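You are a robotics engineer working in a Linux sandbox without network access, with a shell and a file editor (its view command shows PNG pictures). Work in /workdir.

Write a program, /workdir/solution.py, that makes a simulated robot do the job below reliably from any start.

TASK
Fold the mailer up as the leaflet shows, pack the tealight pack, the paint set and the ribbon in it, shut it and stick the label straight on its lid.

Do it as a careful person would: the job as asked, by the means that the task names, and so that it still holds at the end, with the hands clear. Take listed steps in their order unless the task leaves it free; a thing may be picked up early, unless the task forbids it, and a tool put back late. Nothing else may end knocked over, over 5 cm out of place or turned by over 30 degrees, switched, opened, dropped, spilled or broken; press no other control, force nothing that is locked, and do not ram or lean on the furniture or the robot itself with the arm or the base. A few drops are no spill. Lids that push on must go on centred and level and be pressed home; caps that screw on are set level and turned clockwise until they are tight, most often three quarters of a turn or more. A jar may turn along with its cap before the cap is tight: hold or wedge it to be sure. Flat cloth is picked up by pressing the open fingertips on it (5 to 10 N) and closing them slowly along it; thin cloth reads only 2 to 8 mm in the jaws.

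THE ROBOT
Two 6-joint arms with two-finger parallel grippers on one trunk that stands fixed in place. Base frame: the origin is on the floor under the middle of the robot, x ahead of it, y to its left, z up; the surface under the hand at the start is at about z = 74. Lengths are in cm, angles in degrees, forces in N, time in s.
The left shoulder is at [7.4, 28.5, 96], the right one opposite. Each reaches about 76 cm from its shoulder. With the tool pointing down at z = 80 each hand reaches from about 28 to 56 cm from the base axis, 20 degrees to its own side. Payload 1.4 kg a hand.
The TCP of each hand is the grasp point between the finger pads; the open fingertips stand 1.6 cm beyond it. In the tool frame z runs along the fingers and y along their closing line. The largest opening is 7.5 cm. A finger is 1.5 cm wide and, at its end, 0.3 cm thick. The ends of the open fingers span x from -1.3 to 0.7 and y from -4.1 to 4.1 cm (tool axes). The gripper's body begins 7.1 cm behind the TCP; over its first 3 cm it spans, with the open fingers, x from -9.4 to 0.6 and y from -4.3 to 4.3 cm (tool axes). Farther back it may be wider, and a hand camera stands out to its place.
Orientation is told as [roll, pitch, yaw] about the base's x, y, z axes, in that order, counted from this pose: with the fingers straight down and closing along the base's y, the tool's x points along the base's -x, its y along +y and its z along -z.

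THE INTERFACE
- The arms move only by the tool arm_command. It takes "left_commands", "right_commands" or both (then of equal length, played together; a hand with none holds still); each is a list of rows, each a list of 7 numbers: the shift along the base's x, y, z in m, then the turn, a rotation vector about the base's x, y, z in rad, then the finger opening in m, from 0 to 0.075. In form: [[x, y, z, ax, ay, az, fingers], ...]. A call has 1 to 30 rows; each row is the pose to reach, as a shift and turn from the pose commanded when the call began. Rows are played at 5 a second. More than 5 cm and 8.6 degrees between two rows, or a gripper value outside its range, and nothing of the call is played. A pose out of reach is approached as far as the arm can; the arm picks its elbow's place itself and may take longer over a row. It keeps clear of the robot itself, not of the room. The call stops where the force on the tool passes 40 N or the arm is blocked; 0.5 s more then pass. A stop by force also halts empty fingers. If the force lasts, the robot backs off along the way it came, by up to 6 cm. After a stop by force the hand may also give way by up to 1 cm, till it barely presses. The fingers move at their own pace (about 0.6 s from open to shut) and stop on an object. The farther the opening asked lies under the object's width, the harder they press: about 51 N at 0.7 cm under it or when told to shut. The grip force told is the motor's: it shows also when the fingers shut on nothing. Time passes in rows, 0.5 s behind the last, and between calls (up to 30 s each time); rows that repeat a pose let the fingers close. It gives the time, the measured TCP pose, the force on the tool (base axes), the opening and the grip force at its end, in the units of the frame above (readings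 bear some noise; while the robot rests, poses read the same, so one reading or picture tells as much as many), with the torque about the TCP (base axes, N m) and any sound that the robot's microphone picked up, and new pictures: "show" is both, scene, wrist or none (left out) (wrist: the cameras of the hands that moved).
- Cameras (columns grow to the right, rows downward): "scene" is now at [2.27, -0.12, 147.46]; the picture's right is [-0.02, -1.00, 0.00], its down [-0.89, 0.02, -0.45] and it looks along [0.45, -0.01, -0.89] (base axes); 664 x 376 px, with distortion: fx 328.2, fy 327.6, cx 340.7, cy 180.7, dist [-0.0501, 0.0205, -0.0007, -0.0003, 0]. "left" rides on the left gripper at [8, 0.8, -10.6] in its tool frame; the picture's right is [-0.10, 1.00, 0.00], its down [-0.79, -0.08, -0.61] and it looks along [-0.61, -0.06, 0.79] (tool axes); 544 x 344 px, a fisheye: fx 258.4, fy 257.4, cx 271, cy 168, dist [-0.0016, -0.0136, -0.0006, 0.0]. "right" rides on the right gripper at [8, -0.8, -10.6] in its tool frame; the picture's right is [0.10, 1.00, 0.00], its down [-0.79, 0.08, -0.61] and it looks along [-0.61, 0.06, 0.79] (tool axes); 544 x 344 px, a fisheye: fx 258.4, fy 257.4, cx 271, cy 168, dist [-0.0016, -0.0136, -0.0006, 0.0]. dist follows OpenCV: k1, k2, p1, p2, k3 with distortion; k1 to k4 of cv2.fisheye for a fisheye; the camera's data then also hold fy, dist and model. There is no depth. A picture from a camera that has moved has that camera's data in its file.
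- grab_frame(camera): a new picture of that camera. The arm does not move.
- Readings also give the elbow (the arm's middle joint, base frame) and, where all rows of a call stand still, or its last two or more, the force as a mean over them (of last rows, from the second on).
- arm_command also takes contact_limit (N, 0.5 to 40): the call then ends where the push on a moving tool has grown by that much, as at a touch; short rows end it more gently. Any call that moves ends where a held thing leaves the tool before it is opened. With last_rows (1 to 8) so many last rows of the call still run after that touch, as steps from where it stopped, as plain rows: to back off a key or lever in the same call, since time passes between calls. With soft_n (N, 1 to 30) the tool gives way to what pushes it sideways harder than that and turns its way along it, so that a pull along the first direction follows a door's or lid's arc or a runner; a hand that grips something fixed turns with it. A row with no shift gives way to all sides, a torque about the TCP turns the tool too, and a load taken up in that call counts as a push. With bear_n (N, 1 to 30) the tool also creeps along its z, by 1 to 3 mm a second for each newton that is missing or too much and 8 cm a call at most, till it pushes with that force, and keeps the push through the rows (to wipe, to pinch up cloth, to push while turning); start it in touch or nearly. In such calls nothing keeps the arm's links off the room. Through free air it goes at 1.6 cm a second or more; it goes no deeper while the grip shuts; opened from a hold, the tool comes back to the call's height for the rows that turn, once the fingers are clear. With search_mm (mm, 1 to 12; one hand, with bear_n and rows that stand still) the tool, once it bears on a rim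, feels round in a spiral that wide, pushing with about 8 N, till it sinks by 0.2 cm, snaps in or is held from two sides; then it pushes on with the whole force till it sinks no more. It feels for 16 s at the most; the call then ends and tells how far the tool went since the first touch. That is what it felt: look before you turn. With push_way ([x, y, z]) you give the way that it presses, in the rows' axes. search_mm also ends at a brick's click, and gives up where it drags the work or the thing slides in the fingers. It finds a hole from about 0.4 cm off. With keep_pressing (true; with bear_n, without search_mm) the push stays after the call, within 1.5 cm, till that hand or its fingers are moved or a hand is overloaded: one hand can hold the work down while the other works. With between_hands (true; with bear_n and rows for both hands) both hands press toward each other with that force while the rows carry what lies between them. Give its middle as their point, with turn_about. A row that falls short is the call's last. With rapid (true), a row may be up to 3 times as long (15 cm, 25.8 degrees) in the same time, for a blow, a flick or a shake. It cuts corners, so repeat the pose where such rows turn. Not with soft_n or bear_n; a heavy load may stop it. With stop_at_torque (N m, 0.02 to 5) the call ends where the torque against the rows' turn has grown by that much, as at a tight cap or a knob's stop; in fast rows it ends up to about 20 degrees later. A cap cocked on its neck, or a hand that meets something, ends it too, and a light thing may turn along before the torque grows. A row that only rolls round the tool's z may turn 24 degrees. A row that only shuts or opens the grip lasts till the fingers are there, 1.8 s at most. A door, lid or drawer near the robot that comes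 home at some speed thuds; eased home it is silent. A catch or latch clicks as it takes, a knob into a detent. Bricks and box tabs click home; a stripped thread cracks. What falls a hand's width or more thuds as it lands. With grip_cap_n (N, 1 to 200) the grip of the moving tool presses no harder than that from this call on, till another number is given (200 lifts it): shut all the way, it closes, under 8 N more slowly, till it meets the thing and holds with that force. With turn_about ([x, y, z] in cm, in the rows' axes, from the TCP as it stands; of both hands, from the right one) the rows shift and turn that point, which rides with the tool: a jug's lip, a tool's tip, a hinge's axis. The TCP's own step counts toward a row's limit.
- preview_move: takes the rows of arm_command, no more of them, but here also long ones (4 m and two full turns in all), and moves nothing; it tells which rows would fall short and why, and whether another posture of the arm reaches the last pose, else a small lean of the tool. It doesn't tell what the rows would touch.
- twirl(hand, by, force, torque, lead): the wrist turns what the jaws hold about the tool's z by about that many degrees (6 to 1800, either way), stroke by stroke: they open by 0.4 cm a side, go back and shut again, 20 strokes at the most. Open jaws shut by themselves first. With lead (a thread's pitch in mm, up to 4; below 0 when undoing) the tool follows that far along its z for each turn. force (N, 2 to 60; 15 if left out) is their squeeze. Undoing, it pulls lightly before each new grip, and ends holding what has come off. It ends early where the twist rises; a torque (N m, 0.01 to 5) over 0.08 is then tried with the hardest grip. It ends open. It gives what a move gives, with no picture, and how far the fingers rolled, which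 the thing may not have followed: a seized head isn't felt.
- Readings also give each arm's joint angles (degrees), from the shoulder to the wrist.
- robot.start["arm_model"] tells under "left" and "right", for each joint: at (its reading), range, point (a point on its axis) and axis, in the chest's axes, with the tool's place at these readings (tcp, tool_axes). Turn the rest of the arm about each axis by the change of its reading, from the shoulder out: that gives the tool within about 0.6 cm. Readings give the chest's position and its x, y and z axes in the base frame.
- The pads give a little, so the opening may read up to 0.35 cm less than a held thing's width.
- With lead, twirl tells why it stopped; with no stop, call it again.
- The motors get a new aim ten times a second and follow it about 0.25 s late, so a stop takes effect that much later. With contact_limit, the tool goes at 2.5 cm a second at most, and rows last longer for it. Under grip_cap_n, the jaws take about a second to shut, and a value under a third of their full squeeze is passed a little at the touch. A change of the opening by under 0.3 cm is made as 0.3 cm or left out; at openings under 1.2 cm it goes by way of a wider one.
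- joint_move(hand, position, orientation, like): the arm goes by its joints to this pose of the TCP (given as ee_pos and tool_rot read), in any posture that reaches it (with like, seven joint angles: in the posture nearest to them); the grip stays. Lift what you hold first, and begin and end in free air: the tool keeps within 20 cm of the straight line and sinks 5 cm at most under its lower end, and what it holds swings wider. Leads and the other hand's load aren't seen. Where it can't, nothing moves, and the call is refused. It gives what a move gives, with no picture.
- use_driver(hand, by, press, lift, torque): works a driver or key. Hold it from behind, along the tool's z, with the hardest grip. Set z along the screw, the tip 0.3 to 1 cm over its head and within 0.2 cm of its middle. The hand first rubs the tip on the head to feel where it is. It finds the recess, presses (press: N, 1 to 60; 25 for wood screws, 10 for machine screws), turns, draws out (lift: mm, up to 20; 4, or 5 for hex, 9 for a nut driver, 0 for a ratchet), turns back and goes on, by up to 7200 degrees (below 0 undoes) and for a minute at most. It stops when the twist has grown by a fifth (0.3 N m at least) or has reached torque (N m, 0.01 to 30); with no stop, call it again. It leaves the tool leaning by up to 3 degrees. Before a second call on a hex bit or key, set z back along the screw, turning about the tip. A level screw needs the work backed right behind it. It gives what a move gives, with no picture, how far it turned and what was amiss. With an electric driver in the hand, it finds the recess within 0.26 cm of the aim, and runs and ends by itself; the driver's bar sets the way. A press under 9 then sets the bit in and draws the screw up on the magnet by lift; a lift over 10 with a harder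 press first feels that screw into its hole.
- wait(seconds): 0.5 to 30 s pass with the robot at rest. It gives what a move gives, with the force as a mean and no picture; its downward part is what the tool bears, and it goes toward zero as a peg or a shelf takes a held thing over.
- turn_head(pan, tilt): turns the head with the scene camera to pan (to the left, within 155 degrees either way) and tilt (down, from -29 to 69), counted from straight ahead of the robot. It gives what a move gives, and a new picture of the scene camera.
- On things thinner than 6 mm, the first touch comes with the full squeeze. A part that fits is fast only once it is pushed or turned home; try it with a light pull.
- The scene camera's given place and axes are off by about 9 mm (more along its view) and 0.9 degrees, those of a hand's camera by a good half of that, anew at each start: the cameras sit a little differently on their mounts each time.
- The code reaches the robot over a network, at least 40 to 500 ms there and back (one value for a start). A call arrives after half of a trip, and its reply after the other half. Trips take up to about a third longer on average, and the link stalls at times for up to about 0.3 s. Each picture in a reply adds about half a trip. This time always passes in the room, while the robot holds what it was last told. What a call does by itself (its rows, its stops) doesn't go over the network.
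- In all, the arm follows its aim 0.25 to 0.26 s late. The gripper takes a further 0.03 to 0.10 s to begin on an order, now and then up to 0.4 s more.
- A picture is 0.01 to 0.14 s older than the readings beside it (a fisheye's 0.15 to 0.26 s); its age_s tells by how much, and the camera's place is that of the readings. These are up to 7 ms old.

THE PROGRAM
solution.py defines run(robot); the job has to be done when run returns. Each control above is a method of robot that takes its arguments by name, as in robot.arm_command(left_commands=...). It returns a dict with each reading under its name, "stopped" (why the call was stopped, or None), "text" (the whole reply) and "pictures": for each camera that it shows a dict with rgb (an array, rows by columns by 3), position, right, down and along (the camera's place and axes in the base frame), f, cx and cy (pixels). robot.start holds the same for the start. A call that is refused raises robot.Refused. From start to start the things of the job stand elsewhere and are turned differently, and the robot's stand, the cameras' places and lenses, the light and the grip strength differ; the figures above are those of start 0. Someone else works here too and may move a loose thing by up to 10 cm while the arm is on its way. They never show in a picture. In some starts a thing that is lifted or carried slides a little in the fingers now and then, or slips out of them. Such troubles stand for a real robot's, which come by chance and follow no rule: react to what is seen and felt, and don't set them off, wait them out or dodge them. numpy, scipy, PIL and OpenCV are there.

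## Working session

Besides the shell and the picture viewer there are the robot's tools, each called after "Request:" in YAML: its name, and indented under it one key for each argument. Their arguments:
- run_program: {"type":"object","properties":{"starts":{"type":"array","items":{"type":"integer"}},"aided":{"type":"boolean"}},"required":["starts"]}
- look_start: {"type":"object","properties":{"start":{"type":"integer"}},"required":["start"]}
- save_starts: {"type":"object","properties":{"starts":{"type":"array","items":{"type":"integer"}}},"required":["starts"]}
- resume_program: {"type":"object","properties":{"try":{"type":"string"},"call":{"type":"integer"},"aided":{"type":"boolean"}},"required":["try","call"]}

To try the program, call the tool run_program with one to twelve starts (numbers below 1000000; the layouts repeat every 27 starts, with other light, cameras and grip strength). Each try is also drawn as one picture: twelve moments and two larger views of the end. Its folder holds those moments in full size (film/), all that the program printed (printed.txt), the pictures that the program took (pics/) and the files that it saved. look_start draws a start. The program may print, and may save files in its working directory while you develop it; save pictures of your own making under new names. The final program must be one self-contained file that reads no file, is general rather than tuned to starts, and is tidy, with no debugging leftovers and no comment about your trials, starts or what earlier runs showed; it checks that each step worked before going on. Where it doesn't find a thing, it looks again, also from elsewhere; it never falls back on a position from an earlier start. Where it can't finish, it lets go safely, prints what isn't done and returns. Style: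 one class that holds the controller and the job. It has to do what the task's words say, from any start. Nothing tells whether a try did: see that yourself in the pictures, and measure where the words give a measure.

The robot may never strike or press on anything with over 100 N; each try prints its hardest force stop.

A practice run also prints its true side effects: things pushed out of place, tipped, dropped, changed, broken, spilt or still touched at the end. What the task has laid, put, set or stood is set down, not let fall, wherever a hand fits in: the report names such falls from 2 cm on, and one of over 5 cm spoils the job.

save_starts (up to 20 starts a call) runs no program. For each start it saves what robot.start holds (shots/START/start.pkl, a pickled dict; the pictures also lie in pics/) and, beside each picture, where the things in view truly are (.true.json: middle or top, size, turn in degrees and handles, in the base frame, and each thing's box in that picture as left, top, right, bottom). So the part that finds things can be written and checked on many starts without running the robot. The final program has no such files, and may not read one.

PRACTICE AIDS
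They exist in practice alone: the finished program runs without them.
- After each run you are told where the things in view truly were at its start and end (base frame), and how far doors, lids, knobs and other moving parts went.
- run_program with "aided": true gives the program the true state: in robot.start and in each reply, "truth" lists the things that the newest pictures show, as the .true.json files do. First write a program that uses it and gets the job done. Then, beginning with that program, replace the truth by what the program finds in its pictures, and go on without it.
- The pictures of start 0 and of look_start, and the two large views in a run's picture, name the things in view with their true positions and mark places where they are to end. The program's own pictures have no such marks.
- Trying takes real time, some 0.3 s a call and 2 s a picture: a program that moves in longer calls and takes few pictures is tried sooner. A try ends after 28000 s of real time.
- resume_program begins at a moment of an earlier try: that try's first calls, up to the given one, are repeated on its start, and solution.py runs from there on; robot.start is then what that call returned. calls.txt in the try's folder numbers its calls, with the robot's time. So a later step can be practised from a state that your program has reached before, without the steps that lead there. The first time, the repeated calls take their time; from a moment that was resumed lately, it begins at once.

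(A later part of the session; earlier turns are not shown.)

```bash
cd /workdir; cat src/4_fold.py
```

```text
    # ---------------------------------------------------------------- placing the blank, raising the front wall

    def front_hand(self):
        """The hand that can best raise the front wall, and how far that is within its reach."""
        margins = {hand: self.margin(hand, *(self.placed(goal, self.box) for goal in (
            self.straddle(hand, 43), self.pinch(hand, 55, station=4), self.pinch(hand, 120, station=4))))
            for hand in HANDS}
        return max(margins.items(), key=lambda item: item[1])

    def slide_blank(self):
        """Presses the open fingers on the blank and slides it, turned as it is, till its front wall is within reach."""
        x, y, yaw = self.box
        if x > 38.8 and self.front_hand()[1] > 0:
            return
        goal = self.choose_place(ROOM_BLANK, [40, np.clip(y, -9, 9), yaw])
        for _ in range(3):
            if np.linalg.norm((goal - self.box)[:2]) < 1.2:
                return
            touches = {hand: waypoint([1, 0, CARD] - 0.65 * rot[:, 0], rot, 7.5, -5 * UP)
                       for hand in HANDS for rot in [lean(hand, 90, 30, 0)]}
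            hand = max(HANDS, key=lambda hand: self.margin(hand, *(self.placed(touches[hand], box)
                                                                   for box in (self.box, goal))))
            arm, touch = self.arms[hand], touches[hand]
            self.approach(hand, beside(touch, 8 * UP, free=True))
            self.work(hand, [beside(touch, UP), {**touch, "step": 1}])
            arm.held_box = self.box
            for _ in range(6):
                miss = (goal - self.box) * [1, 1, 0]
                if np.linalg.norm(miss) < 0.5:
                    break
                arm.held_box = arm.held_box + miss * min(1.3, 4 / np.linalg.norm(miss))
                self.work(hand, touch, step=1.2, rest=3)
                self.locate()
            arm.held_box = None
            self.work(hand, [touch, beside(touch, UP), beside(touch, 8 * UP)])
            self.stand_by(hand)
            self.locate()
        raise RuntimeError("the blank didn't slide to its place")

    def stand_by(self, *hands):
        """Takes hands aside, out of the scene camera's view of the mailer."""
        self.move(step=4, frame=lambda hand: [np.clip(self.box[0], 38, 42), np.clip(self.box[1], -8, 8), 0],
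                  **{hand: waypoint([-3, 28 * SIDE[hand], 17], lean(hand, 45, 25, 15), free=True) for hand in hands})

    def approach(self, hand, path, *loose):
        """Brings a hand near the mailer, and follows it if it has been moved meanwhile."""
        for _ in range(3):
            self.work(hand, path, step=3.5, rest=2)
            if self.locate(*loose) < 1.5:
                return

    @staticmethod
    def front_axes(hand, angle):
        """The ways up the front wall, into the mailer and along the crease away from that hand."""
        return np.array([[-cos(angle), 0, sin(angle)], [sin(angle), 0, cos(angle)], [0, -SIDE[hand], 0]])

    def straddle(self, hand, angle, press=0, lift=0, span=6.8, **more):
        """One finger stands on the base just behind the front crease, the other at the front wall's edge."""
        up, into, along = self.front_axes(hand, angle)
        rot, heel = facing(along * sin(25) - into * cos(25), -along), [-5.05, 0, CARD] - 4 * along
        tip, force = heel + up * span / 2 - 0.65 * rot[:, 0], [3 if lift else 0, 0, -press]
        return waypoint(tip, rot, push=np.r_[force, np.cross(heel - tip, force) + [0, lift, 0]], **more)

    def pinch(self, hand, angle, press=0, lift=0, height=3.25, station=6, **more):
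        """The fingers have the front wall between them, press its crease on the table and bend it with lift."""
        up, _, along = self.front_axes(hand, angle)
        force = -press * UP
        return waypoint([-5.62, 0, CARD / 2] - station * along + height * up,
                        facing(along * sin(30) - up * cos(30), -along),
                        push=np.r_[force, np.cross(-height * up, force) + [0, lift, 0]], **more)

    def lift_front_edge(self, hand, tilt, squeeze):
        """Nips the flat front wall between its edge and the base and tilts it up; tells whether it came."""
        top = next((angle for angle in (51, 47, 43)
                    if self.margin(hand, self.placed(self.straddle(hand, angle), self.box)) > 0.5), 39)
        flat = self.straddle(hand, tilt, span=7.2, grip=7.4)
        self.approach(hand, beside(flat, 7 * UP, free=True), "front")
        self.work(hand, beside(flat, 1.5 * UP))
        self.settle(hand)
        self.work(hand, [{**flat, "step": 0.7}, self.straddle(hand, tilt, 20, span=7.2, grip=7.4)])
        self.work(hand, [dict(grip=6.9), dict(rows=2), self.straddle(hand, tilt + 1.5, 24, grip=6.9, rows=2)],
                  grip_cap_n=squeeze)
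        self.work(hand, dict(grip=0), rest=5)
        self.work(hand, [self.straddle(hand, angle, 24, min(28, 10 + 2 * angle), rows=3)
                         for angle in np.linspace(3, top, 8)], rest=10)
        lifted = self.width(hand) > 5
        self.work(hand, self.straddle(hand, top, 10, grip=7.5), rest=4, grip_cap_n=200)
        self.work(hand, [self.straddle(hand, top, grip=7.5), beside(self.straddle(hand, 30, grip=7.5), 5 * UP)])
        self.angles["front"] = 25 if lifted else 8
        self.locate("front")
        return self.angles["front"] > 15

    def carry(self, hand, hold):
        """The hand that has the mailer in this hold carries it to its place, and again if it has slid or slipped."""
        arm, goal = self.arms[hand], self.place
        for _ in range(3):
            if (abs(self.place - self.box) < [0.8, 1.2, 3]).all() or self.width(hand) < 0.12:
                break
            lifted = beside(hold, 0.5 * UP, step=1.2)
            self.work(hand, lifted)
            self.box, arm.held_box = self.place, goal
            self.work(hand, lifted, rest=2)
            self.settle(hand)
            self.work(hand, {**hold, "push": -6 * UP}, rest=2)
            self.locate()
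            goal = goal + np.clip(self.place - self.box, [-2, -2, -6], [2, 2, 6])
        if self.width(hand) < 0.12:
            raise RuntimeError("the mailer slipped out of the fingers")

    def bend_front(self, hand):
        """Takes the lifted front wall between the fingers and bends it well over; tells whether it was caught."""
        def pinch(*args, **more):
            return self.pinch(hand, *args, station=4, **more)

        slope = np.clip(self.angles["front"] + 29, 48, 60)
        under = -0.8 * self.front_axes(hand, slope)[1]
        self.work(hand, [pinch(70, height=10, grip=5.4), beside(pinch(slope, height=7.3, grip=5.4), 1.4 * under),
                         beside(pinch(slope, height=3.5, grip=5.4), under, step=1)])
        self.work(hand, pinch(slope, 2, 20, 3.5, rows=5), rest=5)
        pinched = self.width(hand) > 0.12
        if pinched:
            self.work(hand, [pinch(angle, 6, 30, 3.5) for angle in range(65, 121, 5)], rest=3)
            self.work(hand, [pinch(angle, 2) for angle in (110, 100, 90)])
            self.angles["front"] = 90
            self.carry(hand, pinch(90))
            self.work(hand, [pinch(angle, 2) for angle in (78, 70, 62)])
            self.angles["front"] = 62
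        self.release_front(hand, 62, 4)
        return pinched

    def hold_front(self):
        """The left hand takes the front wall, unless it has it, and holds it upright on the table at its place."""
        for _ in range(3):
            if self.arms["left"].held_box is not None:
                break
            self.approach("left", self.pinch("left", max(self.angles["front"], 75), height=13, grip=3, free=True))
            angle = self.angles["front"]
            self.work("left", self.pinch("left", angle, height=7.3, grip=3))
            self.settle("left")
            self.work("left", [self.pinch("left", angle, grip=3, step=1.5), dict(grip=0, rows=2)], rest=3)
            if 0.12 < self.width("left") < 0.7:
                self.arms["left"].held_box, self.angles["front"] = self.box, 90
                self.work("left", [self.pinch("left", to, 6, 18 * (angle < 80)) for to in np.linspace(angle, 90, 3)])
            else:
                self.release_front("left", angle)
        if self.arms["left"].held_box is None:
            raise RuntimeError("the front wall can't be held")
        self.locate()
        self.carry("left", self.pinch("left", 90))
        self.work("left", self.pinch("left", 90, 10, 18))

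    def release_front(self, hand="left", angle=90, station=6):
        self.work(hand, [self.pinch(hand, angle, station=station), dict(grip=3.2)], rest=3)
        self.work(hand, [self.pinch(hand, angle, height=7.5, station=station, grip=3.2),
                         self.pinch(hand, max(angle, 75), height=13, station=station, grip=3.2)])
        self.arms[hand].held_box = None

    def fold_front(self):
        """Bends the front wall so far that it can be held by its faces."""
        self.place = self.choose_place(ROOM_RIGHT, [39.5, np.clip(self.box[1], -1, 5), 0])
        for tilt, squeeze in ((-5, 13), (-6, 16), (-4, 11)):
            self.locate("front")
            self.slide_blank()
            hand = self.front_hand()[0]
            self.stand_by(*HANDS)
            bent = (self.angles["front"] > 15 or self.lift_front_edge(hand, tilt, squeeze)) and self.bend_front(hand)
            if hand == "right" or not bent:
                self.stand_by(hand)
            if bent:
                self.locate("front")
                return
        raise RuntimeError("the front wall's edge can't be lifted")

    # ---------------------------------------------------------------- back wall, ears and side walls

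    def under_lid(self, angle, effort=1):
        """The right fingertips push the lid, and with it the back wall, from behind."""
        radius, yaw, out, back, gap = (np.interp(angle, [23, 45, 65, 90, 120], keys) for keys in (
            [16.2, 12.6, 10.5, 9.8, 8.3], [13, 7, 3, 0, 0], [70, 70, 70, 66, 55], [4, 4, 3, 0, 0],
            [1.6, 1.5, 1.3, 0.9, 0.5]))
        return self.poke("lid", 5.62 + radius, -6, {"back": angle}, turn([0, 0, -yaw]) @ lean("right", 0, out, back),
                         gap, effort * (0.24 * angle + 4.2) / radius)

    def behind_back(self, angle, force):
        out, gap = (np.interp(angle, [90, 120, 150, 165], keys) for keys in ([58, 50, 35, 25], [0.8, 0.5, 0.3, 0.2]))
        return self.poke("back", 10.92, -5, {"back": angle}, lean("right", 0, out, 0), gap, force)

    def fold_back(self):
        """Tips the blank to get under the lid, and bends the back wall so far over that it stays upright."""
        def hold(*args):
            return self.pinch("left", *args)

        self.hold_front()
        self.work("left", hold(80, 0, 8))
        self.locate()
        under = self.under_lid(23, 0)
        self.work(left=[rolled(hold(80, 0, 8), roll, 14.6) for roll in (8, 16, 24)], right=backed(under, 12, free=True))
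        self.work("right", under)
        self.work(left=[rolled(hold(80, 0, 8), 16, 14.6), rolled(hold(82, 0, 10), 8, 14.6), hold(85, 12, 15)],
                  right=[under, under, self.under_lid(23)])
        self.work(left=hold(90, 12, 35), right=[self.under_lid(angle) for angle in (33, 45, 60, 75, 88, 100)])
        self.work(left=[hold(80, 10, 18), hold(65, 8, 5), hold(58, 6, 5), hold(56, 4, 5)],
                  right=[self.under_lid(110), *(self.behind_back(angle, angle / 20) for angle in (120, 130, 140))])
        for angle, force in ((150, 12), (158, 16), (163, 20), (168, 24), (170, 27)):
            self.work("right", self.behind_back(angle, force), rest=3)
            u, _, height = self.local(self.where("right"))
            if atan(height, u - 5.62) > 156.5:
                break
        self.work("right", {}, rest=12)
        self.work(right=[*(self.behind_back(angle, (angle - 80) / 15) for angle in (150, 135, 120, 105)),
                         self.under_lid(85, 0), self.under_lid(65, 0), backed(self.under_lid(65), 10)],
                  left=[hold(56, 4, 5), hold(60, 7, 5), hold(66, 10, 10), hold(75, 10, 14), hold(90, 10, 18)])
        self.angles.update(back=92, lid=-12, left_back_ear=-33, right_back_ear=-33)
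        self.locate("lid", "left_back_ear", "right_back_ear")

    def fold_flap(self, name, fold):
        """Folds an ear or a wing, and once more if it hasn't stayed."""
        for _ in range(2):
            fold(name.split("_")[0])
            self.angles[name] = 90
            self.locate("lid")
            if self.is_bent(name):
                return
        raise RuntimeError("it doesn't stay bent")

    def fold_front_ear(self, hand):
        ear = hand + "_front_ear"

        def push(angle, force=0):
            return self.poke(ear, -8.62, 12.95 * SIDE[hand], {"front": 90, ear: angle}, lean(hand, 90, 25, 0),
                             np.interp(angle, [90, 150], [0.9, 0.5]), force)

        self.steady_for(hand)
        self.approach(hand, backed(push(-25), 9, free=True))
        self.work(hand, [push(-25), *(push(angle, 1 + angle / 70) for angle in [*range(0, 166, 15), 170])], rest=4)
        self.work(hand, [*map(push, (150, 130, 110, 90, 70)), backed(push(70), 9)])

    def fold_back_ear(self, hand):
        """Swings the ear forward from behind, then takes a new hold to push it round to the inside."""
        ear, side = hand + "_back_ear", SIDE[hand]

        def swing(angle, force=0):
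            yaw, out, back, u, v, gap = (np.interp(angle, [-25, 5, 50, 90], keys) for keys in (
                [0, -10, -15, -15], [55, 52, 52, 56], [0, 0, 3, 8], [7.1, 7.1, 7.5, 8], [11.9, 12.4, 13.1, 13.25],
                [1.2, 1.1, 1, 0.9]))
            return self.poke(ear, u, v * side, {"back": 89, ear: angle}, lean(hand, yaw, out, back), gap, force)

        def push(angle, force=0):
            out, back, u, wall, gap = (np.interp(angle, [20, 60, 90, 120, 150], keys) for keys in (
                [30, 28, 25, 22, 20], [28, 25, 22, 22, 22], [9, 9, 8.8, 8.4, 7.8], [88, 88, 86, 82, 79],
                [1.5, 1.7, 1.6, 1, 0.5]))
            return self.poke(ear, u, 13.25 * side, {"back": wall, ear: angle}, lean(hand, 100, out, back), gap, force)

        behind = {**swing(-25), "tip": np.array([10.8, 12 * side, 1.7])}
        self.steady_for(hand)
        self.approach(hand, beside(behind, [-3, 8 * side, 12], free=True), "lid")
        self.work(hand, [beside(behind, [0, 3.5 * side, 9]), beside(behind, [0, side, 2.5]), behind,
                         *(swing(angle, 0.5 + angle / 70) for angle in (-20, 5, 25, 45, 65, 85))], rest=2)
        self.work(hand, [swing(60), swing(30), beside(swing(20), [0, 2.5 * side, 8]), backed(push(20), 9), push(20)])
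        self.work(hand, [push(angle, 1 + angle / 70) for angle in (40, 60, 75, 90, 105, 120, 135, 150)], rest=8)
        self.work(hand, [*map(push, (130, 110, 90, 70)), backed(push(70), 8)])

    def straighten_back(self):
        """Sets the back wall upright by the lid's edge, and bends the right wing back out of the side flap's way."""
        def fork(lid, yaw, grip, gap, force=0):
            rot = turn([0, 0, yaw]) @ sideways("right", 50, lid)
            return self.poke("lid", 16.5, -7.9, {"back": 83, "lid": lid}, rot, gap, force, grip, 1)

        around, loose = fork(-15, 0, 7.5, 4.5), fork(-12, 0, 5.5, 2.8)
        self.hold_front()
        self.work("right", [beside(around, [0, -10, 2], free=True), around, fork(-8, 15, 3.5, 0.8),
                            fork(-3, 25, 0.9, 0.15, 2)], rest=4)
        self.work("right", [fork(-8, 15, 4, 1.8), loose, beside(loose, [0, -10, 2])])
        self.angles["left_back_ear"] = -33
        self.locate("lid")

    @staticmethod
    def wall_grip(hand, height=2.2, press=0, **more):
        """The fingers reach down on both sides of that hand's finished side wall."""
        return waypoint([-0.3, 9.47 * SIDE[hand], height], lean(hand, 0, 0, 32), push=-press * UP, **more)

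    def roll_side(self, hand):
        """Tips the mailer to get under the side flap and rolls it over the ears."""
        side, holder = SIDE[hand], OTHER[hand]

        def roll(outer, inner, out, grip, gap, force, radius=4.3):
            angles = {hand + "_outer": outer, hand + "_top": inner / 2, hand + "_inner": inner / 2}
            return self.poke(hand + "_inner", -1.3, side * (16.83 + radius), angles, lean(hand, 0, out, 34), gap, force,
                             grip, side, step=1.2)

        if holder == "left":
            tip_up = [rolled(self.pinch(holder, 82, 0, 8), angle, 14.6) for angle in (8, 16)]
            set_down = [rolled(self.pinch(holder, 86, 0, 15), 8, 14.6), self.pinch(holder, 86, 12, 18)]
        else:
            tip_up = [rolled(self.wall_grip(holder, press=3), angle, -9.97) for angle in (7, 14)]
            set_down = [rolled(self.wall_grip(holder, press=5), 7, -9.97), self.wall_grip(holder, press=10)]
        under = roll(20, 12, 50, 0, 1, 0, 4)
        self.work(**{holder: tip_up, hand: [waypoint([-3, 30 * side, 16], under["rot"], free=True), backed(under, 7)]})
        self.work(hand, under)
        self.work(holder, set_down)
        self.angles.update({f"{hand}_outer": 17, f"{hand}_top": 8, f"{hand}_inner": 7})
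        self.locate()
        self.work(hand, [roll(*keys) for keys in (
            (45, 25, 45, 0, 0.8, 0.8), (70, 40, 35, 0, 0.6, 1.2), (88, 55, 25, 2, 0.4, 1.6), (90, 80, 20, 6, 0.3, 2),
            (90, 105, 15, 5.8, 0.3, 2), (90, 130, 10, 4.6, 0.3, 1))] + [self.wall_grip(hand, 2.6, 1, grip=3.8)])

    def press_tabs(self, hand):
        """The fingers keep the rolled wall shut while the palm presses its top, till both tabs click into the base."""
        def palm(height, press=0, **more):
            return waypoint([2.8, 9.47 * SIDE[hand], height], lean(hand, 0, 0, 45), **more,
                            push=[0, 0, -press, 0, -6.5 * press, 0])

        self.clicks = 0
        for _ in range(3):
            self.work(hand, palm(2.4, grip=3.4), rest=2, grip_cap_n=200)
            self.work(hand, palm(2.4), rest=3)
            if not 0.5 < self.width(hand) < 1.3:
                break
            self.work(hand, palm(1.6, 2), rest=4, grip_cap_n=4)
            for press in (14, 20, 26):
                if self.clicks < 2:
                    self.work(hand, palm(1.2, press), rest=3)
            self.work(hand, palm(2))
            if self.clicks >= 2:
                self.work(hand, palm(2.2, grip=2), rest=2, grip_cap_n=200)
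                self.work(hand, palm(1.2, 22, grip=2), rest=3)
                self.work(hand, [palm(2.4, grip=3), self.wall_grip(hand, 4, grip=3), self.wall_grip(hand, 9, grip=3)])
                self.angles.update({f"{hand}_{name}": 90 for name in ("outer", "top", "inner")})
                return
        raise RuntimeError(f"the {hand} wall's tabs didn't click home")

    def fold_side(self, hand):
        self.steady_for(hand)
        self.roll_side(hand)
        self.press_tabs(hand)
        self.locate("lid")

    def hold_tray(self):
        """The right hand takes the finished side wall, unless it has it, and holds the mailer down at its place."""
        for _ in range(3):
            if self.arms["right"].held_box is not None:
                break
            self.approach("right", self.wall_grip("right", 9, grip=3, free=True), "lid")
            self.work("right", self.wall_grip("right", grip=3, step=1.5))
            self.work("right", self.wall_grip("right"), rest=3)
            if 0.5 < self.width("right") < 1.3:
                self.arms["right"].held_box = self.box
            else:
                self.let_go_of_tray()
        if self.arms["right"].held_box is None:
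            raise RuntimeError("the side wall can't be held")
        self.locate()
        self.carry("right", self.wall_grip("right"))
        self.work("right", self.wall_grip("right", press=10))

    def steady_for(self, hand):
        """The other hand holds the mailer down while this one folds."""
        return self.hold_front() if hand == "right" else self.hold_tray()

    def let_go_of_tray(self):
        self.work("right", [self.wall_grip("right"), dict(grip=3)], rest=2)
        self.work("right", self.wall_grip("right", 10, grip=3))
        self.arms["right"].held_box = None

    def change_hands(self):
        if self.arms["left"].held_box is not None:
            self.release_front()
        self.stand_by(*HANDS)
        self.place = self.choose_place(ROOM_LEFT, [39, np.clip(self.box[1], -6, 2), 0])
        self.hold_tray()

    def place_tray(self):
        """Sees to it that the finished mailer stands free where both arms reach it well."""
        if self.arms["right"].held_box is not None:
            self.stand_by("left")
            self.let_go_of_tray()
        self.place = self.choose_place(ROOM_TRAY, [40, np.clip(self.box[1], -6, -1), 0])
        if (abs(self.place - self.box) > [1.5, 2, 5]).any():
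            self.hold_tray()
            self.let_go_of_tray()
            self.park("right")
```

```bash
cd /workdir; cat src/5_pack.py src/6_lid.py src/7_label.py src/8_job.py
```

```text
    # ---------------------------------------------------------------- packing

    def grasp(self, name, found):
        """The most upright waypoint within reach that takes the thing across its width, and its lean, or None."""
        away = found.centre - self.arms["right"].points[0]
        ahead, options, (_, width, height) = atan(away[1], away[0]), [], SIZES[name]
        for yaw in [ahead] if name == "ribbon" else [found.yaw, found.yaw + 180]:
            for back in range(26, 47, 4):
                for side in (0, -8, 8):
                    spin = turn([0, 0, yaw])
                    goal = waypoint(found.centre + spin @ [-0.4, 0, 0.55 + abs(side) / 25 - height / 2],
                                    spin @ turn([side, 0, 0]) @ rpy(0, -back, 0), min(width + 2.4, 7.5), step=0.6)
                    if self.margin("right", goal, beside(goal, 5 * UP)) > 0.7:
                        options.append((back / 2 + abs(side) - cos(yaw - ahead), goal, back))
        return min(options, key=lambda option: option[0])[1:] if options else None

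    def pull_nearer(self, name, found):
        """Hooks the fingertips behind the nearer end of a thing that lies too far off and draws it round."""
        away = (found.centre - self.arms["right"].points[0]) * [1, 1, 0]
        away, (length, width, _) = away / np.linalg.norm(away), SIZES[name]
        end = 0 if name == "ribbon" else -0.3 * length * found.rot[:, 0] * np.sign(found.rot[:, 0] @ away)
        over = self.radial("right", found.centre + end + (width / 2 + 2.5) * away + 3.5 * UP)
        if not over:
            raise RuntimeError(f"the {name} is out of reach")
        self.move(right=[{**over, "free": True}, beside(over, -3.8 * UP, step=1),
                         beside(over, -3.8 * UP - 6 * away, step=1), beside(over, 2 * UP - 6 * away)])

    def pick(self, name):
        """Finds and takes a thing; gives how it lies in the tool and the tool's lean, or None if that failed."""
        found = self.seek("right", name, BOARD, [other for other in PLACES if other != name])
        for _ in range(4):
            plan = self.grasp(name, found)
            if not plan:
                return self.pull_nearer(name, found)
            self.move(rest=2, right=beside(plan[0], 5 * UP, free=True, step=3.5))
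            self.settle("right")
            last, found = found, self.find_thing(self.look("right"), name, BOARD)
            if not found:
                return None
            if np.linalg.norm(found.centre - last.centre) < 1.5:
                break
        goal, back = self.grasp(name, found) or plan
        self.move(right=[beside(goal, 2.5 * UP, step=2), goal])
        for _ in range(2):
            if self.reply["right_wrist_force"][2] > 9:
                goal = beside(goal, 0.25 * UP)
                self.move(right=goal)
        self.move(right=dict(grip=0), rest=5, grip_cap_n=12)
        self.taken_from = goal
        self.move(right=beside(goal, 5 * UP, grip=0, step=2), rest=4)
        if not self.holds(name):
            return None
        centre = goal["rot"].T @ (found.centre - goal["tip"]) * [1, 0, 1]
        return SimpleNamespace(centre=centre, rot=rpy(0, -back, 0).T, back=back)

    def holds(self, name):
        return abs(self.width("right") - SIZES[name][1]) < 0.6 and self.reply["right_grip_force"] > 2

    def filling(self):
        """The area of what lies in the mailer, as far as the scene camera sees it."""
        self.place_tray()
        self.locate("lid")
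        camera, (u, v) = self.look(), np.mgrid[-3:5:0.25, -8:8:0.25]
        red, green, _ = self.channels(camera)
        pixels = self.project(camera, self.at(np.stack([u, v, np.full_like(u, 2.2)], -1), self.box))
        return self.sample((red < 1.22 * green) | (red > 2.1 * green), pixels).sum() / 16

    def put(self, name, held):
        """Carries the thing in over the side wall and sets it down on the base, feeling for a way past the walls."""
        v, tilt = PLACES[name]
        rot, gate = lean("right", 0, tilt, min(held.back, 34)), waypoint([-1, -23, 10], lean("right", 0, 0, 26))
        corners = (np.vstack(self.corners(name)) @ held.rot.T + held.centre) @ rot.T
        self.move(step=3, right=backed(beside(self.aim("right"), 3 * UP), 2, free=True))
        self.approach("right", {**gate, "free": True}, "lid")
        for u in (0.8, -0.2, 1.6):
            if not self.holds(name):
                break
            down = waypoint([u - corners[:, 0].mean(), v - corners[:, 1].mean(), CARD - corners[:, 2].min()], rot)
            above = beside(down, [0, -0.3 * v, 7.5])
            self.work("right", [beside(above, [-1, 0, 1]), above], rest=2)
            self.settle("right")
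            self.work("right", [beside(down, [0, -0.08 * v, 2], step=1.5), {**down, "step": 1, "push": -2 * UP}],
                      rest=2)
            if self.where("right")[2] < self.aim("right")["tip"][2] + 2.5:
                wide, self.taken_from = SIZES[name][1] + 0.6, None
                self.work("right", {**down, "grip": wide}, rest=3, grip_cap_n=200)
                self.work("right", [backed(down, 3, grip=wide), waypoint([-2.5, 0.6 * v, 10.5], rot, wide)])
                break
            self.work("right", above)
        self.work("right", gate)

    def put_back(self):
        """Sets what the right hand carries down where it was taken from."""
        goal, self.taken_from = self.taken_from, None
        if goal and self.width("right") > 1.5 and self.reply["right_grip_force"] > 2:
            self.move(right=[beside(self.aim("right"), 4 * UP, grip=0), beside(goal, 8 * UP, grip=0, free=True, step=3),
                             {**goal, "grip": 0}, {**goal, "rows": 4}, beside(goal, 6 * UP, step=2)])

    def pack(self, name):
        tries = 0
        while (filling := self.filling()) < self.filled.setdefault(name, filling) + 7:
            tries += 1
            if tries > 3:
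                raise RuntimeError(f"the {name} didn't get into the mailer")
            held = self.pick(name)
            if held:
                self.put(name, held)
            self.put_back()
            self.move(right=dict(grip=7.5), grip_cap_n=200)

    # ---------------------------------------------------------------- shutting the lid

    def lid_grip(self, angle, press=0, **more):
        """The right fingers have the upright lid's edge between them."""
        return waypoint(self.folded("lid", [16.5, -7.1, 0], {"back": 90, "lid": angle}), sideways("right", 60, angle),
                        push=-press * UP, **more)

    def fold_wing(self, hand):
        """Swings a wing round into the jaws and squeezes it flat on the lid, so that it stays at a right angle."""
        side, wing = SIDE[hand], hand + "_wing"

        def push(angle, grip, force=0, radius=3.9):
            rot = turn([0, 0, side * np.interp(angle, [45, 150], [15, 0])]) @ sideways(hand, 62 - 4 * side, 5)
            return self.poke(wing, 17.3, side * (8.62 + radius), {"back": 90, "lid": 5, wing: angle}, rot,
                             np.interp(angle, [0, 90, 150, 180], [0.9, 0.6, 0.4, 0.15]), force, grip, side)

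        holder, hold = OTHER[hand], self.pinch(OTHER[hand], 90, station=2)
        clear = beside(hold, [-1.8, 0, 0], grip=5)
        self.place_tray()
        self.stand_by(*HANDS)
        self.approach(holder, beside(clear, 6 * UP, free=True), "lid")
        self.work(holder, [clear, hold], rest=3)
        if not 0.12 < self.width(holder) < 0.7:
            raise RuntimeError("the front wall can't be held")
        self.work(holder, {**hold, "push": -10 * UP})
        self.locate()
        self.work(hand, [beside(push(-40, 2), [0, 6 * side, 0], free=True), push(-40, 2)])
        for angle, grip in ((25, 3), (50, 5), (75, 6.5), (100, 6.3), (125, 4.8)):
            self.drive(hand, push(angle, grip, 3 + angle / 125))
        self.work(hand, push(180, 0, 0, 2.4), rest=3)
        self.work(hand, [push(125, 4.4), push(100, 6), push(60, 6.5), beside(push(60, 6.5), [0, 3 * side, 0])])
        self.work(holder, [hold, {**clear, "rows": 4}, beside(clear, 6 * UP)])
        self.stand_by(*HANDS)
        self.angles["lid"] = 0

    def tuck_grip(self, lid, tuck, back, radius, grip=None, out=50, push=(0, 0, 0)):
        """One left finger lies on the tuck flap; without a given opening, the other lies on the lid's outside."""
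        angles, rot = {"back": 90, "lid": lid, "tuck": tuck}, sideways("left", out, back)
        if grip is None:
            normal = np.array([cos(lid), 0, sin(lid)])
            span = self.folded("lid", [15, 0, 0], angles) - self.folded("tuck", [22.95 + radius, 0, -0.3], angles)
            grip = (0.2 + span @ normal) / (rot[:, 1] @ normal)
        return {**self.poke("tuck", 22.95 + radius, 0, angles, rot, 0.3, 0, grip, 1), "push": np.array(push, float)}

    def bend_tuck(self):
        """Bends the tuck flap over in small steps, always pushing square on it; tells whether it came round."""
        behind = self.tuck_grip(6, -35, 0, 4.2, 4)
        self.work("left", [beside(behind, [0, 13, 0], free=True), behind, self.tuck_grip(6, -5, 10, 3.7, 4)])
        tuck, force = 0, 2.5
        for _ in range(25):
            ahead = tuck + 12
            back, grip = (np.interp(ahead, [10, 40, 70, 100], keys) for keys in ([15, 25, 12, -5], [4, 4, 4.6, 5]))
            push = -(force + ahead / 40) * np.array([cos(ahead + 3), 0, sin(ahead + 3)])
            goal = self.tuck_grip(6, ahead, back, 3.7, grip, push=push)
            self.work(left=beside(goal, self.lid_shift(), push=push), right=dict(push=[-push[0] / 2, 0, -6]), rest=2)
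            u, _, z = (self.local(self.where("left")) - goal["rot"][:, 1] * grip / 2 - self.lid_shift()
                       - self.folded("tuck", [22.95, 0, 0], {"back": 90, "lid": 6}))
            tuck = atan(-u, z) - 2
            force += np.clip((ahead - tuck - 2) / 12, -0.6, 0.7)
            if tuck > 98 or not 2 < np.hypot(u, z) < 5.4:
                break
        bent = tuck > 98 and 2 < np.hypot(u, z) < 5.4
        if bent:
            self.work("left", [beside(self.tuck_grip(6, tuck, -8, 3.7), self.lid_shift(), push=-press * UP, rows=4)
                               for tuck, press in ((115, 6), (130, 5), (148, 3.5))], rest=3)
            self.work("left", [self.tuck_grip(6, 115, -5, 3.8), self.tuck_grip(6, 90, 0, 3.8, 5.5)])
        loose = self.tuck_grip(6, 50, 0, 4.4, 6.5)
        self.work("left", [beside(loose, (0 if bent else 3) * UP), beside(loose, [0, 12, 3])], right=dict(push=-6 * UP))
        return bent

    def lid_shift(self):
        """How far the lid has pushed the right hand aside."""
        return (self.local(self.where("right")) - self.local(self.aim("right")["tip"])) * [1, 1, 0]

    def fold_tuck(self):
        """The right hand holds the lid by its edge while the left one bends the tuck flap."""
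        self.place_tray()
        self.stand_by(*HANDS)
        for _ in range(3):
            around = self.lid_grip(np.clip(self.angles["lid"], -15, 0), grip=7)
            self.approach("right", beside(around, [0, -11, 0], free=True), "lid")
            self.work("right", [around, self.lid_grip(3, grip=5), self.lid_grip(5)], rest=3)
            self.work("right", self.lid_grip(5, 6))
            self.angles["lid"] = 5
            self.locate()
            held = self.width("right") > 0.12 and self.local(self.where("right"))[1] > -8.1
            bent = held and any(self.bend_tuck() for _ in range(3))
            self.work("right", self.lid_grip(5, grip=5), rest=2)
            self.work("right", beside(self.lid_grip(5, grip=5), [0, -9, 0]))
            if bent:
                self.angles["tuck"] = 78
                return
        raise RuntimeError("the tuck flap can't be bent")

    def shut_lid(self):
        """Keeps the tuck flap bent under while the lid swings down behind the front wall, then presses it home."""
        def swing(lid, tuck):
            back, out = lid - np.interp(lid, [6, 45], [16, 30]), np.interp(lid, [6, 45], [50, 35])
            push = np.interp(lid, [20, 50], [-0.8, 0]), 0, np.interp(lid, [20, 60], [-3.4, -2.4])
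            return self.tuck_grip(lid, tuck, back, 3.6, out=out, push=push)

        def press(lid, back, grip, force):
            rot = sideways("left", 35, back)
            return self.poke("lid", 19.93, 0, {"back": 90, "lid": lid}, rot, 0.2, force, grip, -1)

        over = self.tuck_grip(6, 50, 0, 3.8, 6.5)
        self.approach("left", beside(over, [0, 13, 0], free=True), "lid")
        self.work("left", [over, self.tuck_grip(6, 88, -5, 3.5, 5, push=-UP),
                           *(self.tuck_grip(6, tuck, -8, 3.6, push=-2 * UP) for tuck in (110, 128))], rest=2)
        for lid, tuck in ((25, 130), (45, 132), (55, 132), (65, 132), (75, 128)):
            self.drive("left", swing(lid, tuck), 0.4)
        self.work("left", [{**press(*keys), "rows": 4} for keys in (
            (76, 35, 5, 3), (80, 15, 7.5, 4), (87, 5, 7.5, 6), (90, 5, 7.5, 8))], rest=4)
        self.work("left", [press(90, 5, 7.5, 0), backed(press(90, 5, 7.5, 0), 12)])
        self.stand_by("left")
        self.angles.update(lid=90, tuck=90)
        self.locate()
        if not self.is_shut():
            raise RuntimeError("the lid doesn't stay shut")

    # ---------------------------------------------------------------- the label

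    def peel_label(self):
        """Pinches the corner that stands out of the feeder and peels the label off; gives its slip, or None."""
        found, corner = self.seek("left", "label", FEEDER), np.array([-2.4, 3.1, 0])

        def go(path, **more):
            self.move(frame=lambda hand: np.r_[found.centre[:2], found.yaw], **more,
                      left=[{**goal, "tip": goal["tip"] + (found.centre[2] - TABLE) * UP} for goal in path])

        def peel(angle, force):
            return waypoint([-1.1 - 1.3 * cos(angle), corner[1], 1.3 * sin(angle)], label_grip(angle), step=0.7,
                            push=force * np.array([-cos(angle), 0, sin(angle)]))

        near = waypoint(corner + [-6, 2, 5], label_grip(30), 2.4)
        for _ in range(3):
            go([{**near, "free": True}], step=3.5, rest=2)
            last, found = found, self.find_thing(self.look("left"), "label", FEEDER)
            if not found:
                return None
            if np.linalg.norm(found.centre - last.centre) < 1.5:
                break
        frame = [*found.centre[:2], found.yaw]
        pinches = [waypoint(corner, label_grip(dip), 2.4) for dip in range(12, 31, 3)]
        pinch = next((goal for goal in pinches
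                      if self.margin("left", self.placed(beside(goal, [-3, 0, FEEDER]), frame)) > 0.5), pinches[-1])
        go([beside(pinch, [-3, 0, 0])], rest=2)
        self.settle("left")
        for back in (0, 0.4, 0.8):
            go([beside(pinch, [-back, 0, 0], step=0.7)], rest=2)
            self.settle("left")
            self.move(left=dict(grip=0), rest=4, grip_cap_n=200)
            if self.width("left") < 0.2:
                break
            self.move(left=dict(grip=2.4), rest=3)
        else:
            go([beside(pinch, [-3, 0, 0]), near])
            return None
        go([peel(30, 1), peel(45, 2)])
        for force in (3, 5, 7, 9):
            go([peel(65, force)], rest=3)
            if self.where("left")[2] > found.centre[2] + 2.1:
                break
        go([waypoint(corner + [1, 0, 8], label_grip(65), step=0.7), waypoint(corner + [-3, -6, 12], label_grip(65))])
        return self.label_slip()

    def dabs(self, spots):
        """Waypoints of the right fingertips that press on these spots of the lid, one by one."""
        path = []
        for u, v in spots:
            down = waypoint([u, v, LID_TOP], lean("right", 0, 22, 10), push=-6 * UP)
            path += [beside(down, 0.9 * UP), down, down, beside(down, 0.9 * UP)]
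        return path

    def stick_label(self):
        """Lays the label down from its far edge on, holds it there to let go of its corner and presses all of it on."""
        def lay(angle, height=0, **more):
            return waypoint([3.3 - 5.4 * cos(angle), 3.1, LID_TOP + 5.4 * sin(angle) + height], label_grip(30), **more)

        slip = self.slip = self.peel_label() if self.slip is None else self.label_slip()
        if slip is None:
            raise RuntimeError("the label isn't in the fingers")
        watch = waypoint([0, -11, LID_TOP + 7], lean("right", 0, 22, 10), free=True)
        self.locate()
        self.approach("left", beside(lay(30, 7), [-2, 6, 0], free=True))
        self.work(left=lay(30, 2, step=1.5), right=watch, rest=3)
        self.settle("left")
        self.arms["left"].held_box = np.r_[self.at([-slip[0], -slip[1], 0], self.box)[:2], self.box[2] - slip[2]]
        self.slip = None
        self.work("left", [lay(30, 1.5, step=1), *(lay(angle, step=0.5) for angle in (30, 20, 11))], rest=2)
        path = self.dabs([(2.2, -3.2), (2.2, -1.1), (2.2, 1.1), (2.2, 3.2), (0, -3.2), (0, -1.1), (1.2, 0.8)])
        self.work("right", beside(path[0], UP))
        self.settle("right")
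        self.work("right", path[:-1] + [dict(push=-10 * UP)], rest=2)
        loose = beside(lay(11), [0.3, 0, 0.5], grip=1.6)
        self.work("left", loose, rest=3)
        self.work("left", [*(beside(loose, [-far, 0.4 * far, 0.1 * far], step=0.7) for far in (1.5, 3, 4.5)),
                           beside(loose, [-4, 4, 8], rot=label_grip(55))])
        self.arms["left"].held_box = None
        self.work("right", path[-1:] + self.dabs([(u, v) for u in (2.2, 0, -2.2) for v in (-3.4, -1.1, 1.1, 3.4)]))
        self.work("right", watch)
        self.park(*HANDS)
        self.locate("lid")
        found = self.find_thing(self.look(), "label", LID_TOP)
        if not found or (abs(self.local(found.centre)[:2]) > [2.2, 4]).any() or abs(found.yaw - self.box[2]) > 10:
            raise RuntimeError("the label isn't straight on the lid")

    def label_slip(self):
        """Lets the label hang before the scene camera; gives how it has slid and turned in the fingers, or None."""
        self.move(left=waypoint([42, 10, TABLE + 22], label_grip(100), free=True), rest=3)
        self.settle("left")
        camera, rot = self.look(), turn([0, 100, 0])
        centre = self.where("left") + rot @ [2.1, -3.1, 0]
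        ways = np.array([[*0.6 * rot[:, 0], 0, 0, 0], [*0.6 * rot[:, 1], 0, 0, 0], [0, 0, 0, *6 * rot[:, 2]]])
        fit = self.fit_thing(camera, "label", self.thing_mask(camera, "label"), centre, rot, ways,
                             np.mgrid[-4:5, -4:5, -6:7].reshape(3, -1).T)
        return np.r_[((fit.centre - centre) @ rot)[:2], turn_of(rot.T @ fit.rot)[2]] if fit.score > 0.6 else None

    # ---------------------------------------------------------------- the job

    def steps(self):
        """What is to be done, the method that does it, and the creases that it leaves in doubt if it fails."""
        def flap(name, fold):
            return f"fold the {name.replace('_', ' ')} in", partial(self.fold_flap, name, fold), [name, "lid"]

        def side(hand):
            return (f"roll the {hand} side wall over", partial(self.fold_side, hand),
                    [f"{hand}_outer", f"{hand}_inner", f"{hand}_top"])

        return [("find the flat mailer", self.survey, []),
                ("raise the front wall", self.fold_front, ["front"]),
                flap("right_front_ear", self.fold_front_ear),
                ("raise the back wall", self.fold_back, ["back", "lid"]),
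                flap("right_back_ear", self.fold_back_ear),
                ("set the back wall upright", self.straighten_back, ["lid"]),
                side("right"),
                ("change hands", self.change_hands, ["lid"]),
                flap("left_front_ear", self.fold_front_ear),
                flap("left_back_ear", self.fold_back_ear),
                side("left"),
                *((f"pack the {name}", partial(self.pack, name), ["lid"]) for name in PLACES),
                flap("left_wing", self.fold_wing),
                ("bend the tuck flap", self.fold_tuck, ["lid", "tuck"]),
                flap("right_wing", self.fold_wing),
                ("shut the lid", self.shut_lid, ["lid", "tuck"]),
                ("stick the label on", self.stick_label, [])]

    def let_go(self):
        """Stops pushing, sets down what is carried, opens both hands and takes them clear of the work."""
        with suppress(RuntimeError, self.robot.Refused):
            self.move(**{hand: dict(push=(0, 0, 0), rows=5) for hand in HANDS})
        self.halt()
        with suppress(RuntimeError, self.robot.Refused):
            self.put_back()
        for hand, arm in self.arms.items():
            if hand == "left" and self.slip is not None:
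                continue
            with suppress(RuntimeError, self.robot.Refused):
                self.move(**{hand: dict(grip=min(self.width(hand) + 2.4, 7.5), rows=2)}, rest=2, grip_cap_n=200)
                arm.held_box, here = None, self.aim(hand)
                ways = [backed(here, 9), beside(backed(here, 5), 5 * UP), beside(here, 7 * UP)]
                if here["tip"][2] < TABLE + 21:
                    self.move(step=1.5, **{hand: max(ways, key=lambda goal: min(self.margin(hand, goal), 1))})
        for hand, arm in self.arms.items():
            with suppress(RuntimeError, self.robot.Refused):
                self.park(hand)
            with suppress(self.robot.Refused):
                self.reply = self.robot.joint_move(hand=hand, position=[30, 42 * SIDE[hand], 97.5],
                                                   orientation=[0, 0, 0], like=self.reply[hand + "_joint angles"])
                arm.sent, arm.q = (np.array([30, 42 * SIDE[hand], 97.5]), DOWN), self.read_joints(hand)

    def attempt(self, what, step, creases):
        """Does a step, beginning it anew if something goes wrong; tells whether it got done."""
        for _ in range(3):
            try:
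                step()
                return True
            except (RuntimeError, self.robot.Refused) as trouble:
                print(f"Trying to {what}: {trouble}.")
                self.let_go()
                self.relocate(creases)
        return False

    def run(self):
        steps = self.steps()
        while steps and self.attempt(*steps[0]):
            steps.pop(0)
        if steps:
            print("Not done: " + "; ".join(what for what, _, _ in steps) + ".")
        else:
            print("The mailer is folded, packed, shut and labelled.")


def run(robot):
    Job(robot).run()
```

```bash
cd /workdir; cat hook.py; cat lg.sh sm.sh mk.sh; cat ed.py; nproc
```

```text
# ======================================================== development hook
import pickle, sys, time, traceback
np.set_printoptions(suppress=True, linewidth=170, precision=2)
SHORT = {'front wall':'F','back wall':'B','lid':'L','tuck flap':'T','left front ear':'lfe','right front ear':'rfe','left back ear':'lbe','right back ear':'rbe','left outer wall':'lo','right outer wall':'ro','left wall top':'lt','right wall top':'rt','left inner wall':'li','right inner wall':'ri','left lid wing':'lw','right lid wing':'rw'}
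PIV = {'F': (-5.62, 0), 'B': (5.62, 0), 'lo': (0, 9.82), 'ro': (0, -9.82)}
def log(*a):
    with open('log.txt', 'a') as f: print(*a, file=f)
def truebox(truth):
    T = {t['name']: t for t in truth}; m = T.get('mailer')
    if not m: return None
    A = {SHORT[n[7:]]: t for n, t in T.items() if n[7:] in SHORT}
    y = [atan(A[k]['axis'][1], A[k]['axis'][0]) + o for k, o in (('F', -90), ('B', 90), ('L', 90), ('lo', 0), ('ro', 180)) if k in A]
    return np.array([*m['centre'][:2], np.mean([(a + 180) % 360 - 180 for a in y]) if y else (m['yaw'] + 270) % 360 - 180])
class Counted:
    def __init__(s, robot, n=0): s._r = robot; s.n = n; s.notes = []; s.start = robot.start; s.Refused = robot.Refused; s.truth = robot.start.get('truth') or []
    def __getattr__(s, name):
        f = getattr(s._r, name)
        def call(**k):
            o = f(**k); s.n += 1
            if name == 'preview_move' and 'short' in o['text']: s.notes[:] = [n for n in s.notes if n[:2] != 'PV'] + ['PV%d:' % (1 + sum(int(n[2]) for n in s.notes if n[:2] == 'PV') % 9) + re.sub(r'hand would fall short|the arm would meet|; .*', '', o['text'])[:60]]
            if o.get('truth'): s.truth = o['truth']
            s.notes += re.findall('heard:.*', o.get('text', '')) + ([o['stopped'][:90]] if o.get('stopped') else []) + re.findall('.*short.*', o.get('text', '') if name != 'preview_move' else '')
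            return o
        return call
class Dev(Job):
    gauge = np.zeros(3); last = {}; known = {}
    def caller(s):
        f = sys._getframe(1)
        while f.f_code.co_name in ('move', 'work', 'play', 'drive', 'settle', 'tell', 'approach', 'look', 'carry', 'locate', 'stand_by', 'park', '<genexpr>', '<lambda>'): f = f.f_back
        return f'{f.f_code.co_name}:{f.f_lineno}'
    def tell(s, hands=(), tag=''):
        T = {t['name']: t for t in s.robot.truth}; A = {SHORT[n[7:]]: round(t['now']) for n, t in T.items() if n[7:] in SHORT}
        ch = {k: v for k, v in A.items() if abs(v - s.last.get(k, 0)) > 1.5}; s.last = {**s.last, **ch}; s.known = {**s.known, **A}
        b = truebox(s.robot.truth); box = ''
        if b is not None and s.box is not None:
            d = b - s.gauge - s.box; box = 'd[%.1f,%.1f,%.0f]' % tuple(d) + (' tilt%d' % T['mailer']['tilt'] if T['mailer']['tilt'] > 1 else '')
        H = ' '.join(f"{h[0].upper()}{(s.local(s.where(h)) if s.box is not None else s.where(h)).round(1).tolist()}F{np.array(s.reply[h + '_wrist_force']).round().astype(int).tolist()}g{s.width(h):.1f}/{s.reply[h + '_grip_force']:.0f}".replace(' ', '') for h in hands)
        log(f"[{s.robot.n}] {s.caller()} {tag}", ' '.join(f'{k}={v}' for k, v in ch.items()), '|', box, H, *s.robot.notes); s.robot.notes.clear()
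    def play(s, rows, **k):
        try: super().play(rows, **k)
        finally:
            if s.caller()[:6] != 'settle' and sys._getframe(1).f_code.co_name != 'settle': s.tell(list(rows))
        for c in WATCH.get(s.caller().split(':')[0], ()): s.look(c)
    def move(s, **k):
        P = {h: (k[h] if isinstance(k[h], list) else [k[h]]) for h in HANDS if h in k}
        if s.caller().split(':')[0] not in WATCH: return super().move(**k)
        n = max(map(len, P.values()))
        for i in range(n): super().move(**{**k, **{h: p[i] if i < len(p) else {} for h, p in P.items()}, **({} if i == n - 1 else {'rest': 0})})
    def look(s, name='scene'):
        c = super().look(name)
        pickle.dump(dict(camera=c, box=s.box, angles=s.angles, truth=s.robot.truth, gauge=s.gauge, known=s.known), open(f'snap_{s.robot.n:03d}_{s.caller().split(":")[0]}_{name}.pkl', 'wb'))
        return c
    def fit_mailer(s, camera, loose, reach):
        f = super().fit_mailer(camera, loose, reach); b = truebox(s.robot.truth)
        if reach == 4: return f
        if f and (loose or abs(f.x[:3] / [1, 1, 4]).max() > .3 or f.wrong > 15 or b is None or abs((f.box - b + s.gauge) / [1, 1, 4]).max() > .3): log('    fit', reach, 'moved', f.x[:3], 'err', f.box - (b - s.gauge) if b is not None else '', {k: round(f.angles[k]) for k in loose}, f.matched, f.wrong)
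        if not f: log('    fit none')
        return f
    def calibrate(s, *a):
        ok = super().calibrate(*a); b = truebox(s.robot.truth)
        if ok and b is not None: s.gauge = b - s.box
        log('calibrated', ok, s.box, 'gauge', s.gauge); return ok
    def filling(s):
        a = super().filling(); log('    filling', a, [(t['name'], s.local(t['centre'] - np.r_[s.gauge[:2], 0]).round(1).tolist(), t['yaw'], t['tilt']) for t in s.robot.truth if t['name'] in PLACES]); return a
    def is_bent(s, name):
        r = super().is_bent(name); log('    is_bent', name, r); return r
    def is_shut(s):
        r = super().is_shut(); log('    is_shut', r); return r
    def choose_place(s, *a):
        g = super().choose_place(*a); log('    place', g); return g
    def relocate(s, c):
        super().relocate(c); log('    relocated', s.box, {k: round(s.angles.get(k, 0)) for k in c})
    def save(s, name):
        pickle.dump(dict(n=s.robot.n, seen={h: s.read_joints(h) for h in HANDS}, job={k: v for k, v in s.__dict__.items() if k not in ('robot', 'reply')}), open('ck_' + name + '.pkl', 'wb'))
        log(f"== {name} call {s.robot.n} t={s.reply['time_s']:.0f} cpu={time.process_time():.0f}", s.box, ' '.join(f'{k}={v}' for k, v in s.known.items() if abs(v) > 2))
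NAMES = 'find front rfe back rbe straight rside change lfe lbe lside tea pai rib lw tuck rw shut label'.split()
def run(robot):
    j = Dev(Counted(robot))
    def logged(step):
        def go():
            try: step()
            except Exception:
                log('TROUBLE', [f'{f.name}:{f.lineno}' for f in traceback.extract_tb(sys.exc_info()[2])[1:]], repr(sys.exc_info()[1]))
                try: j.look()
                except Exception: pass
                if not RETRY: raise KeyboardInterrupt
                raise
        return go
    try:
        if RESUME:
            import glob
            sts = [(p, pickle.load(open(p, 'rb'))) for p in glob.glob('/workdir/runs/%s*/ck_%s.pkl' % RESUME)]
            p, st = min(sts, key=lambda e: sum(abs(e[1]['job']['arms'][h].q - j.read_joints(h)).sum() for h in HANDS) if 'seen' not in e[1] else sum(abs(e[1]['seen'][h] - j.read_joints(h)).sum() for h in HANDS))
            log('resumed', p); j.__dict__.update(st['job']); j.robot.n = st['n']; fix(j)
        for name, (what, step, creases) in list(zip(NAMES, j.steps()))[NAMES.index(RESUME[1]) if RESUME else 0:]:
            j.save(name)
            if name == UNTIL: break
            if not j.attempt(what, logged(step), creases): log('FAILED', name); return
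        else: j.save('end')
        extra(j)
    except (Exception, KeyboardInterrupt):
        log('FAILED', [f'{f.name}:{f.lineno}' for f in traceback.extract_tb(sys.exc_info()[2])], repr(sys.exc_info()[1]))
RETRY = True
RESUME = None; UNTIL = None; WATCH = {}
def extra(j): pass
def fix(j): pass
def _slip(s):
    r = Job.label_slip(s); log('    slip', r, [(s.local(np.array(t['centre']) - np.r_[s.gauge[:2], 0]) - s.local(s.where('left')), t['yaw'], t['tilt']) for t in s.robot.truth if t['name'] == 'label']); return r
Dev.label_slip = _slip
#!/bin/sh
# lg.sh RUN [from-call] [to-call] [width]: log between calls; RUN is a prefix, or 087:14 for a start
d=$(ls -d runs/$(echo $1 | sed 's/:\(.*\)/_start\1/')  runs/$1* 2>/dev/null | head -1)
awk -v n=${2:-40} -v m=${3:-9999} '/^\[/{c=substr($1,2)+0} c>=n && c<=m {print}' $d/log.txt | cut -c1-${4:-170}
#!/bin/sh
# sm.sh RUN... : state at the last step and the failure
for r in "$@"; do for d in runs/$r*; do echo "## $d"; grep '^==' $d/log.txt | tail -1 | cut -c1-210; grep -h 'FAILED\|TROUBLE\|stopped' $d/log.txt | sed "s/'\(work\|move\|play\|run\|add_rows\|leg\|<lambda>\|<genexpr>\):[0-9]*',\? \?//g" | cut -c1-260; done; done
#!/bin/sh
cat src/*.py > job.py; cat job.py hook.py exp.py > solution.py; python3 -m py_compile solution.py
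import glob
def rep(old,new,count=1):
    hits=[p for p in sorted(glob.glob('/workdir/src/*.py')) if old in open(p).read()]
    assert len(hits)==1 and open(hits[0]).read().count(old)==count, (len(hits),old[:70])
    s=open(hits[0]).read(); open(hits[0],'w').write(s.replace(old,new))
def method(name,new):
    import re
    for p in sorted(glob.glob('/workdir/src/*.py')):
        s=open(p).read(); m=re.search(r'(    @staticmethod\n)?    def %s\(.*?\n(?=\n    (def |@|# ---)|\n*\Z)'%name,s,re.S)
        if m: open(p,'w').write(s[:m.start()]+(new.strip('\n')+'\n' if new else '')+s[m.end()+(0 if new else 1):]); return
    raise KeyError(name)
2
```

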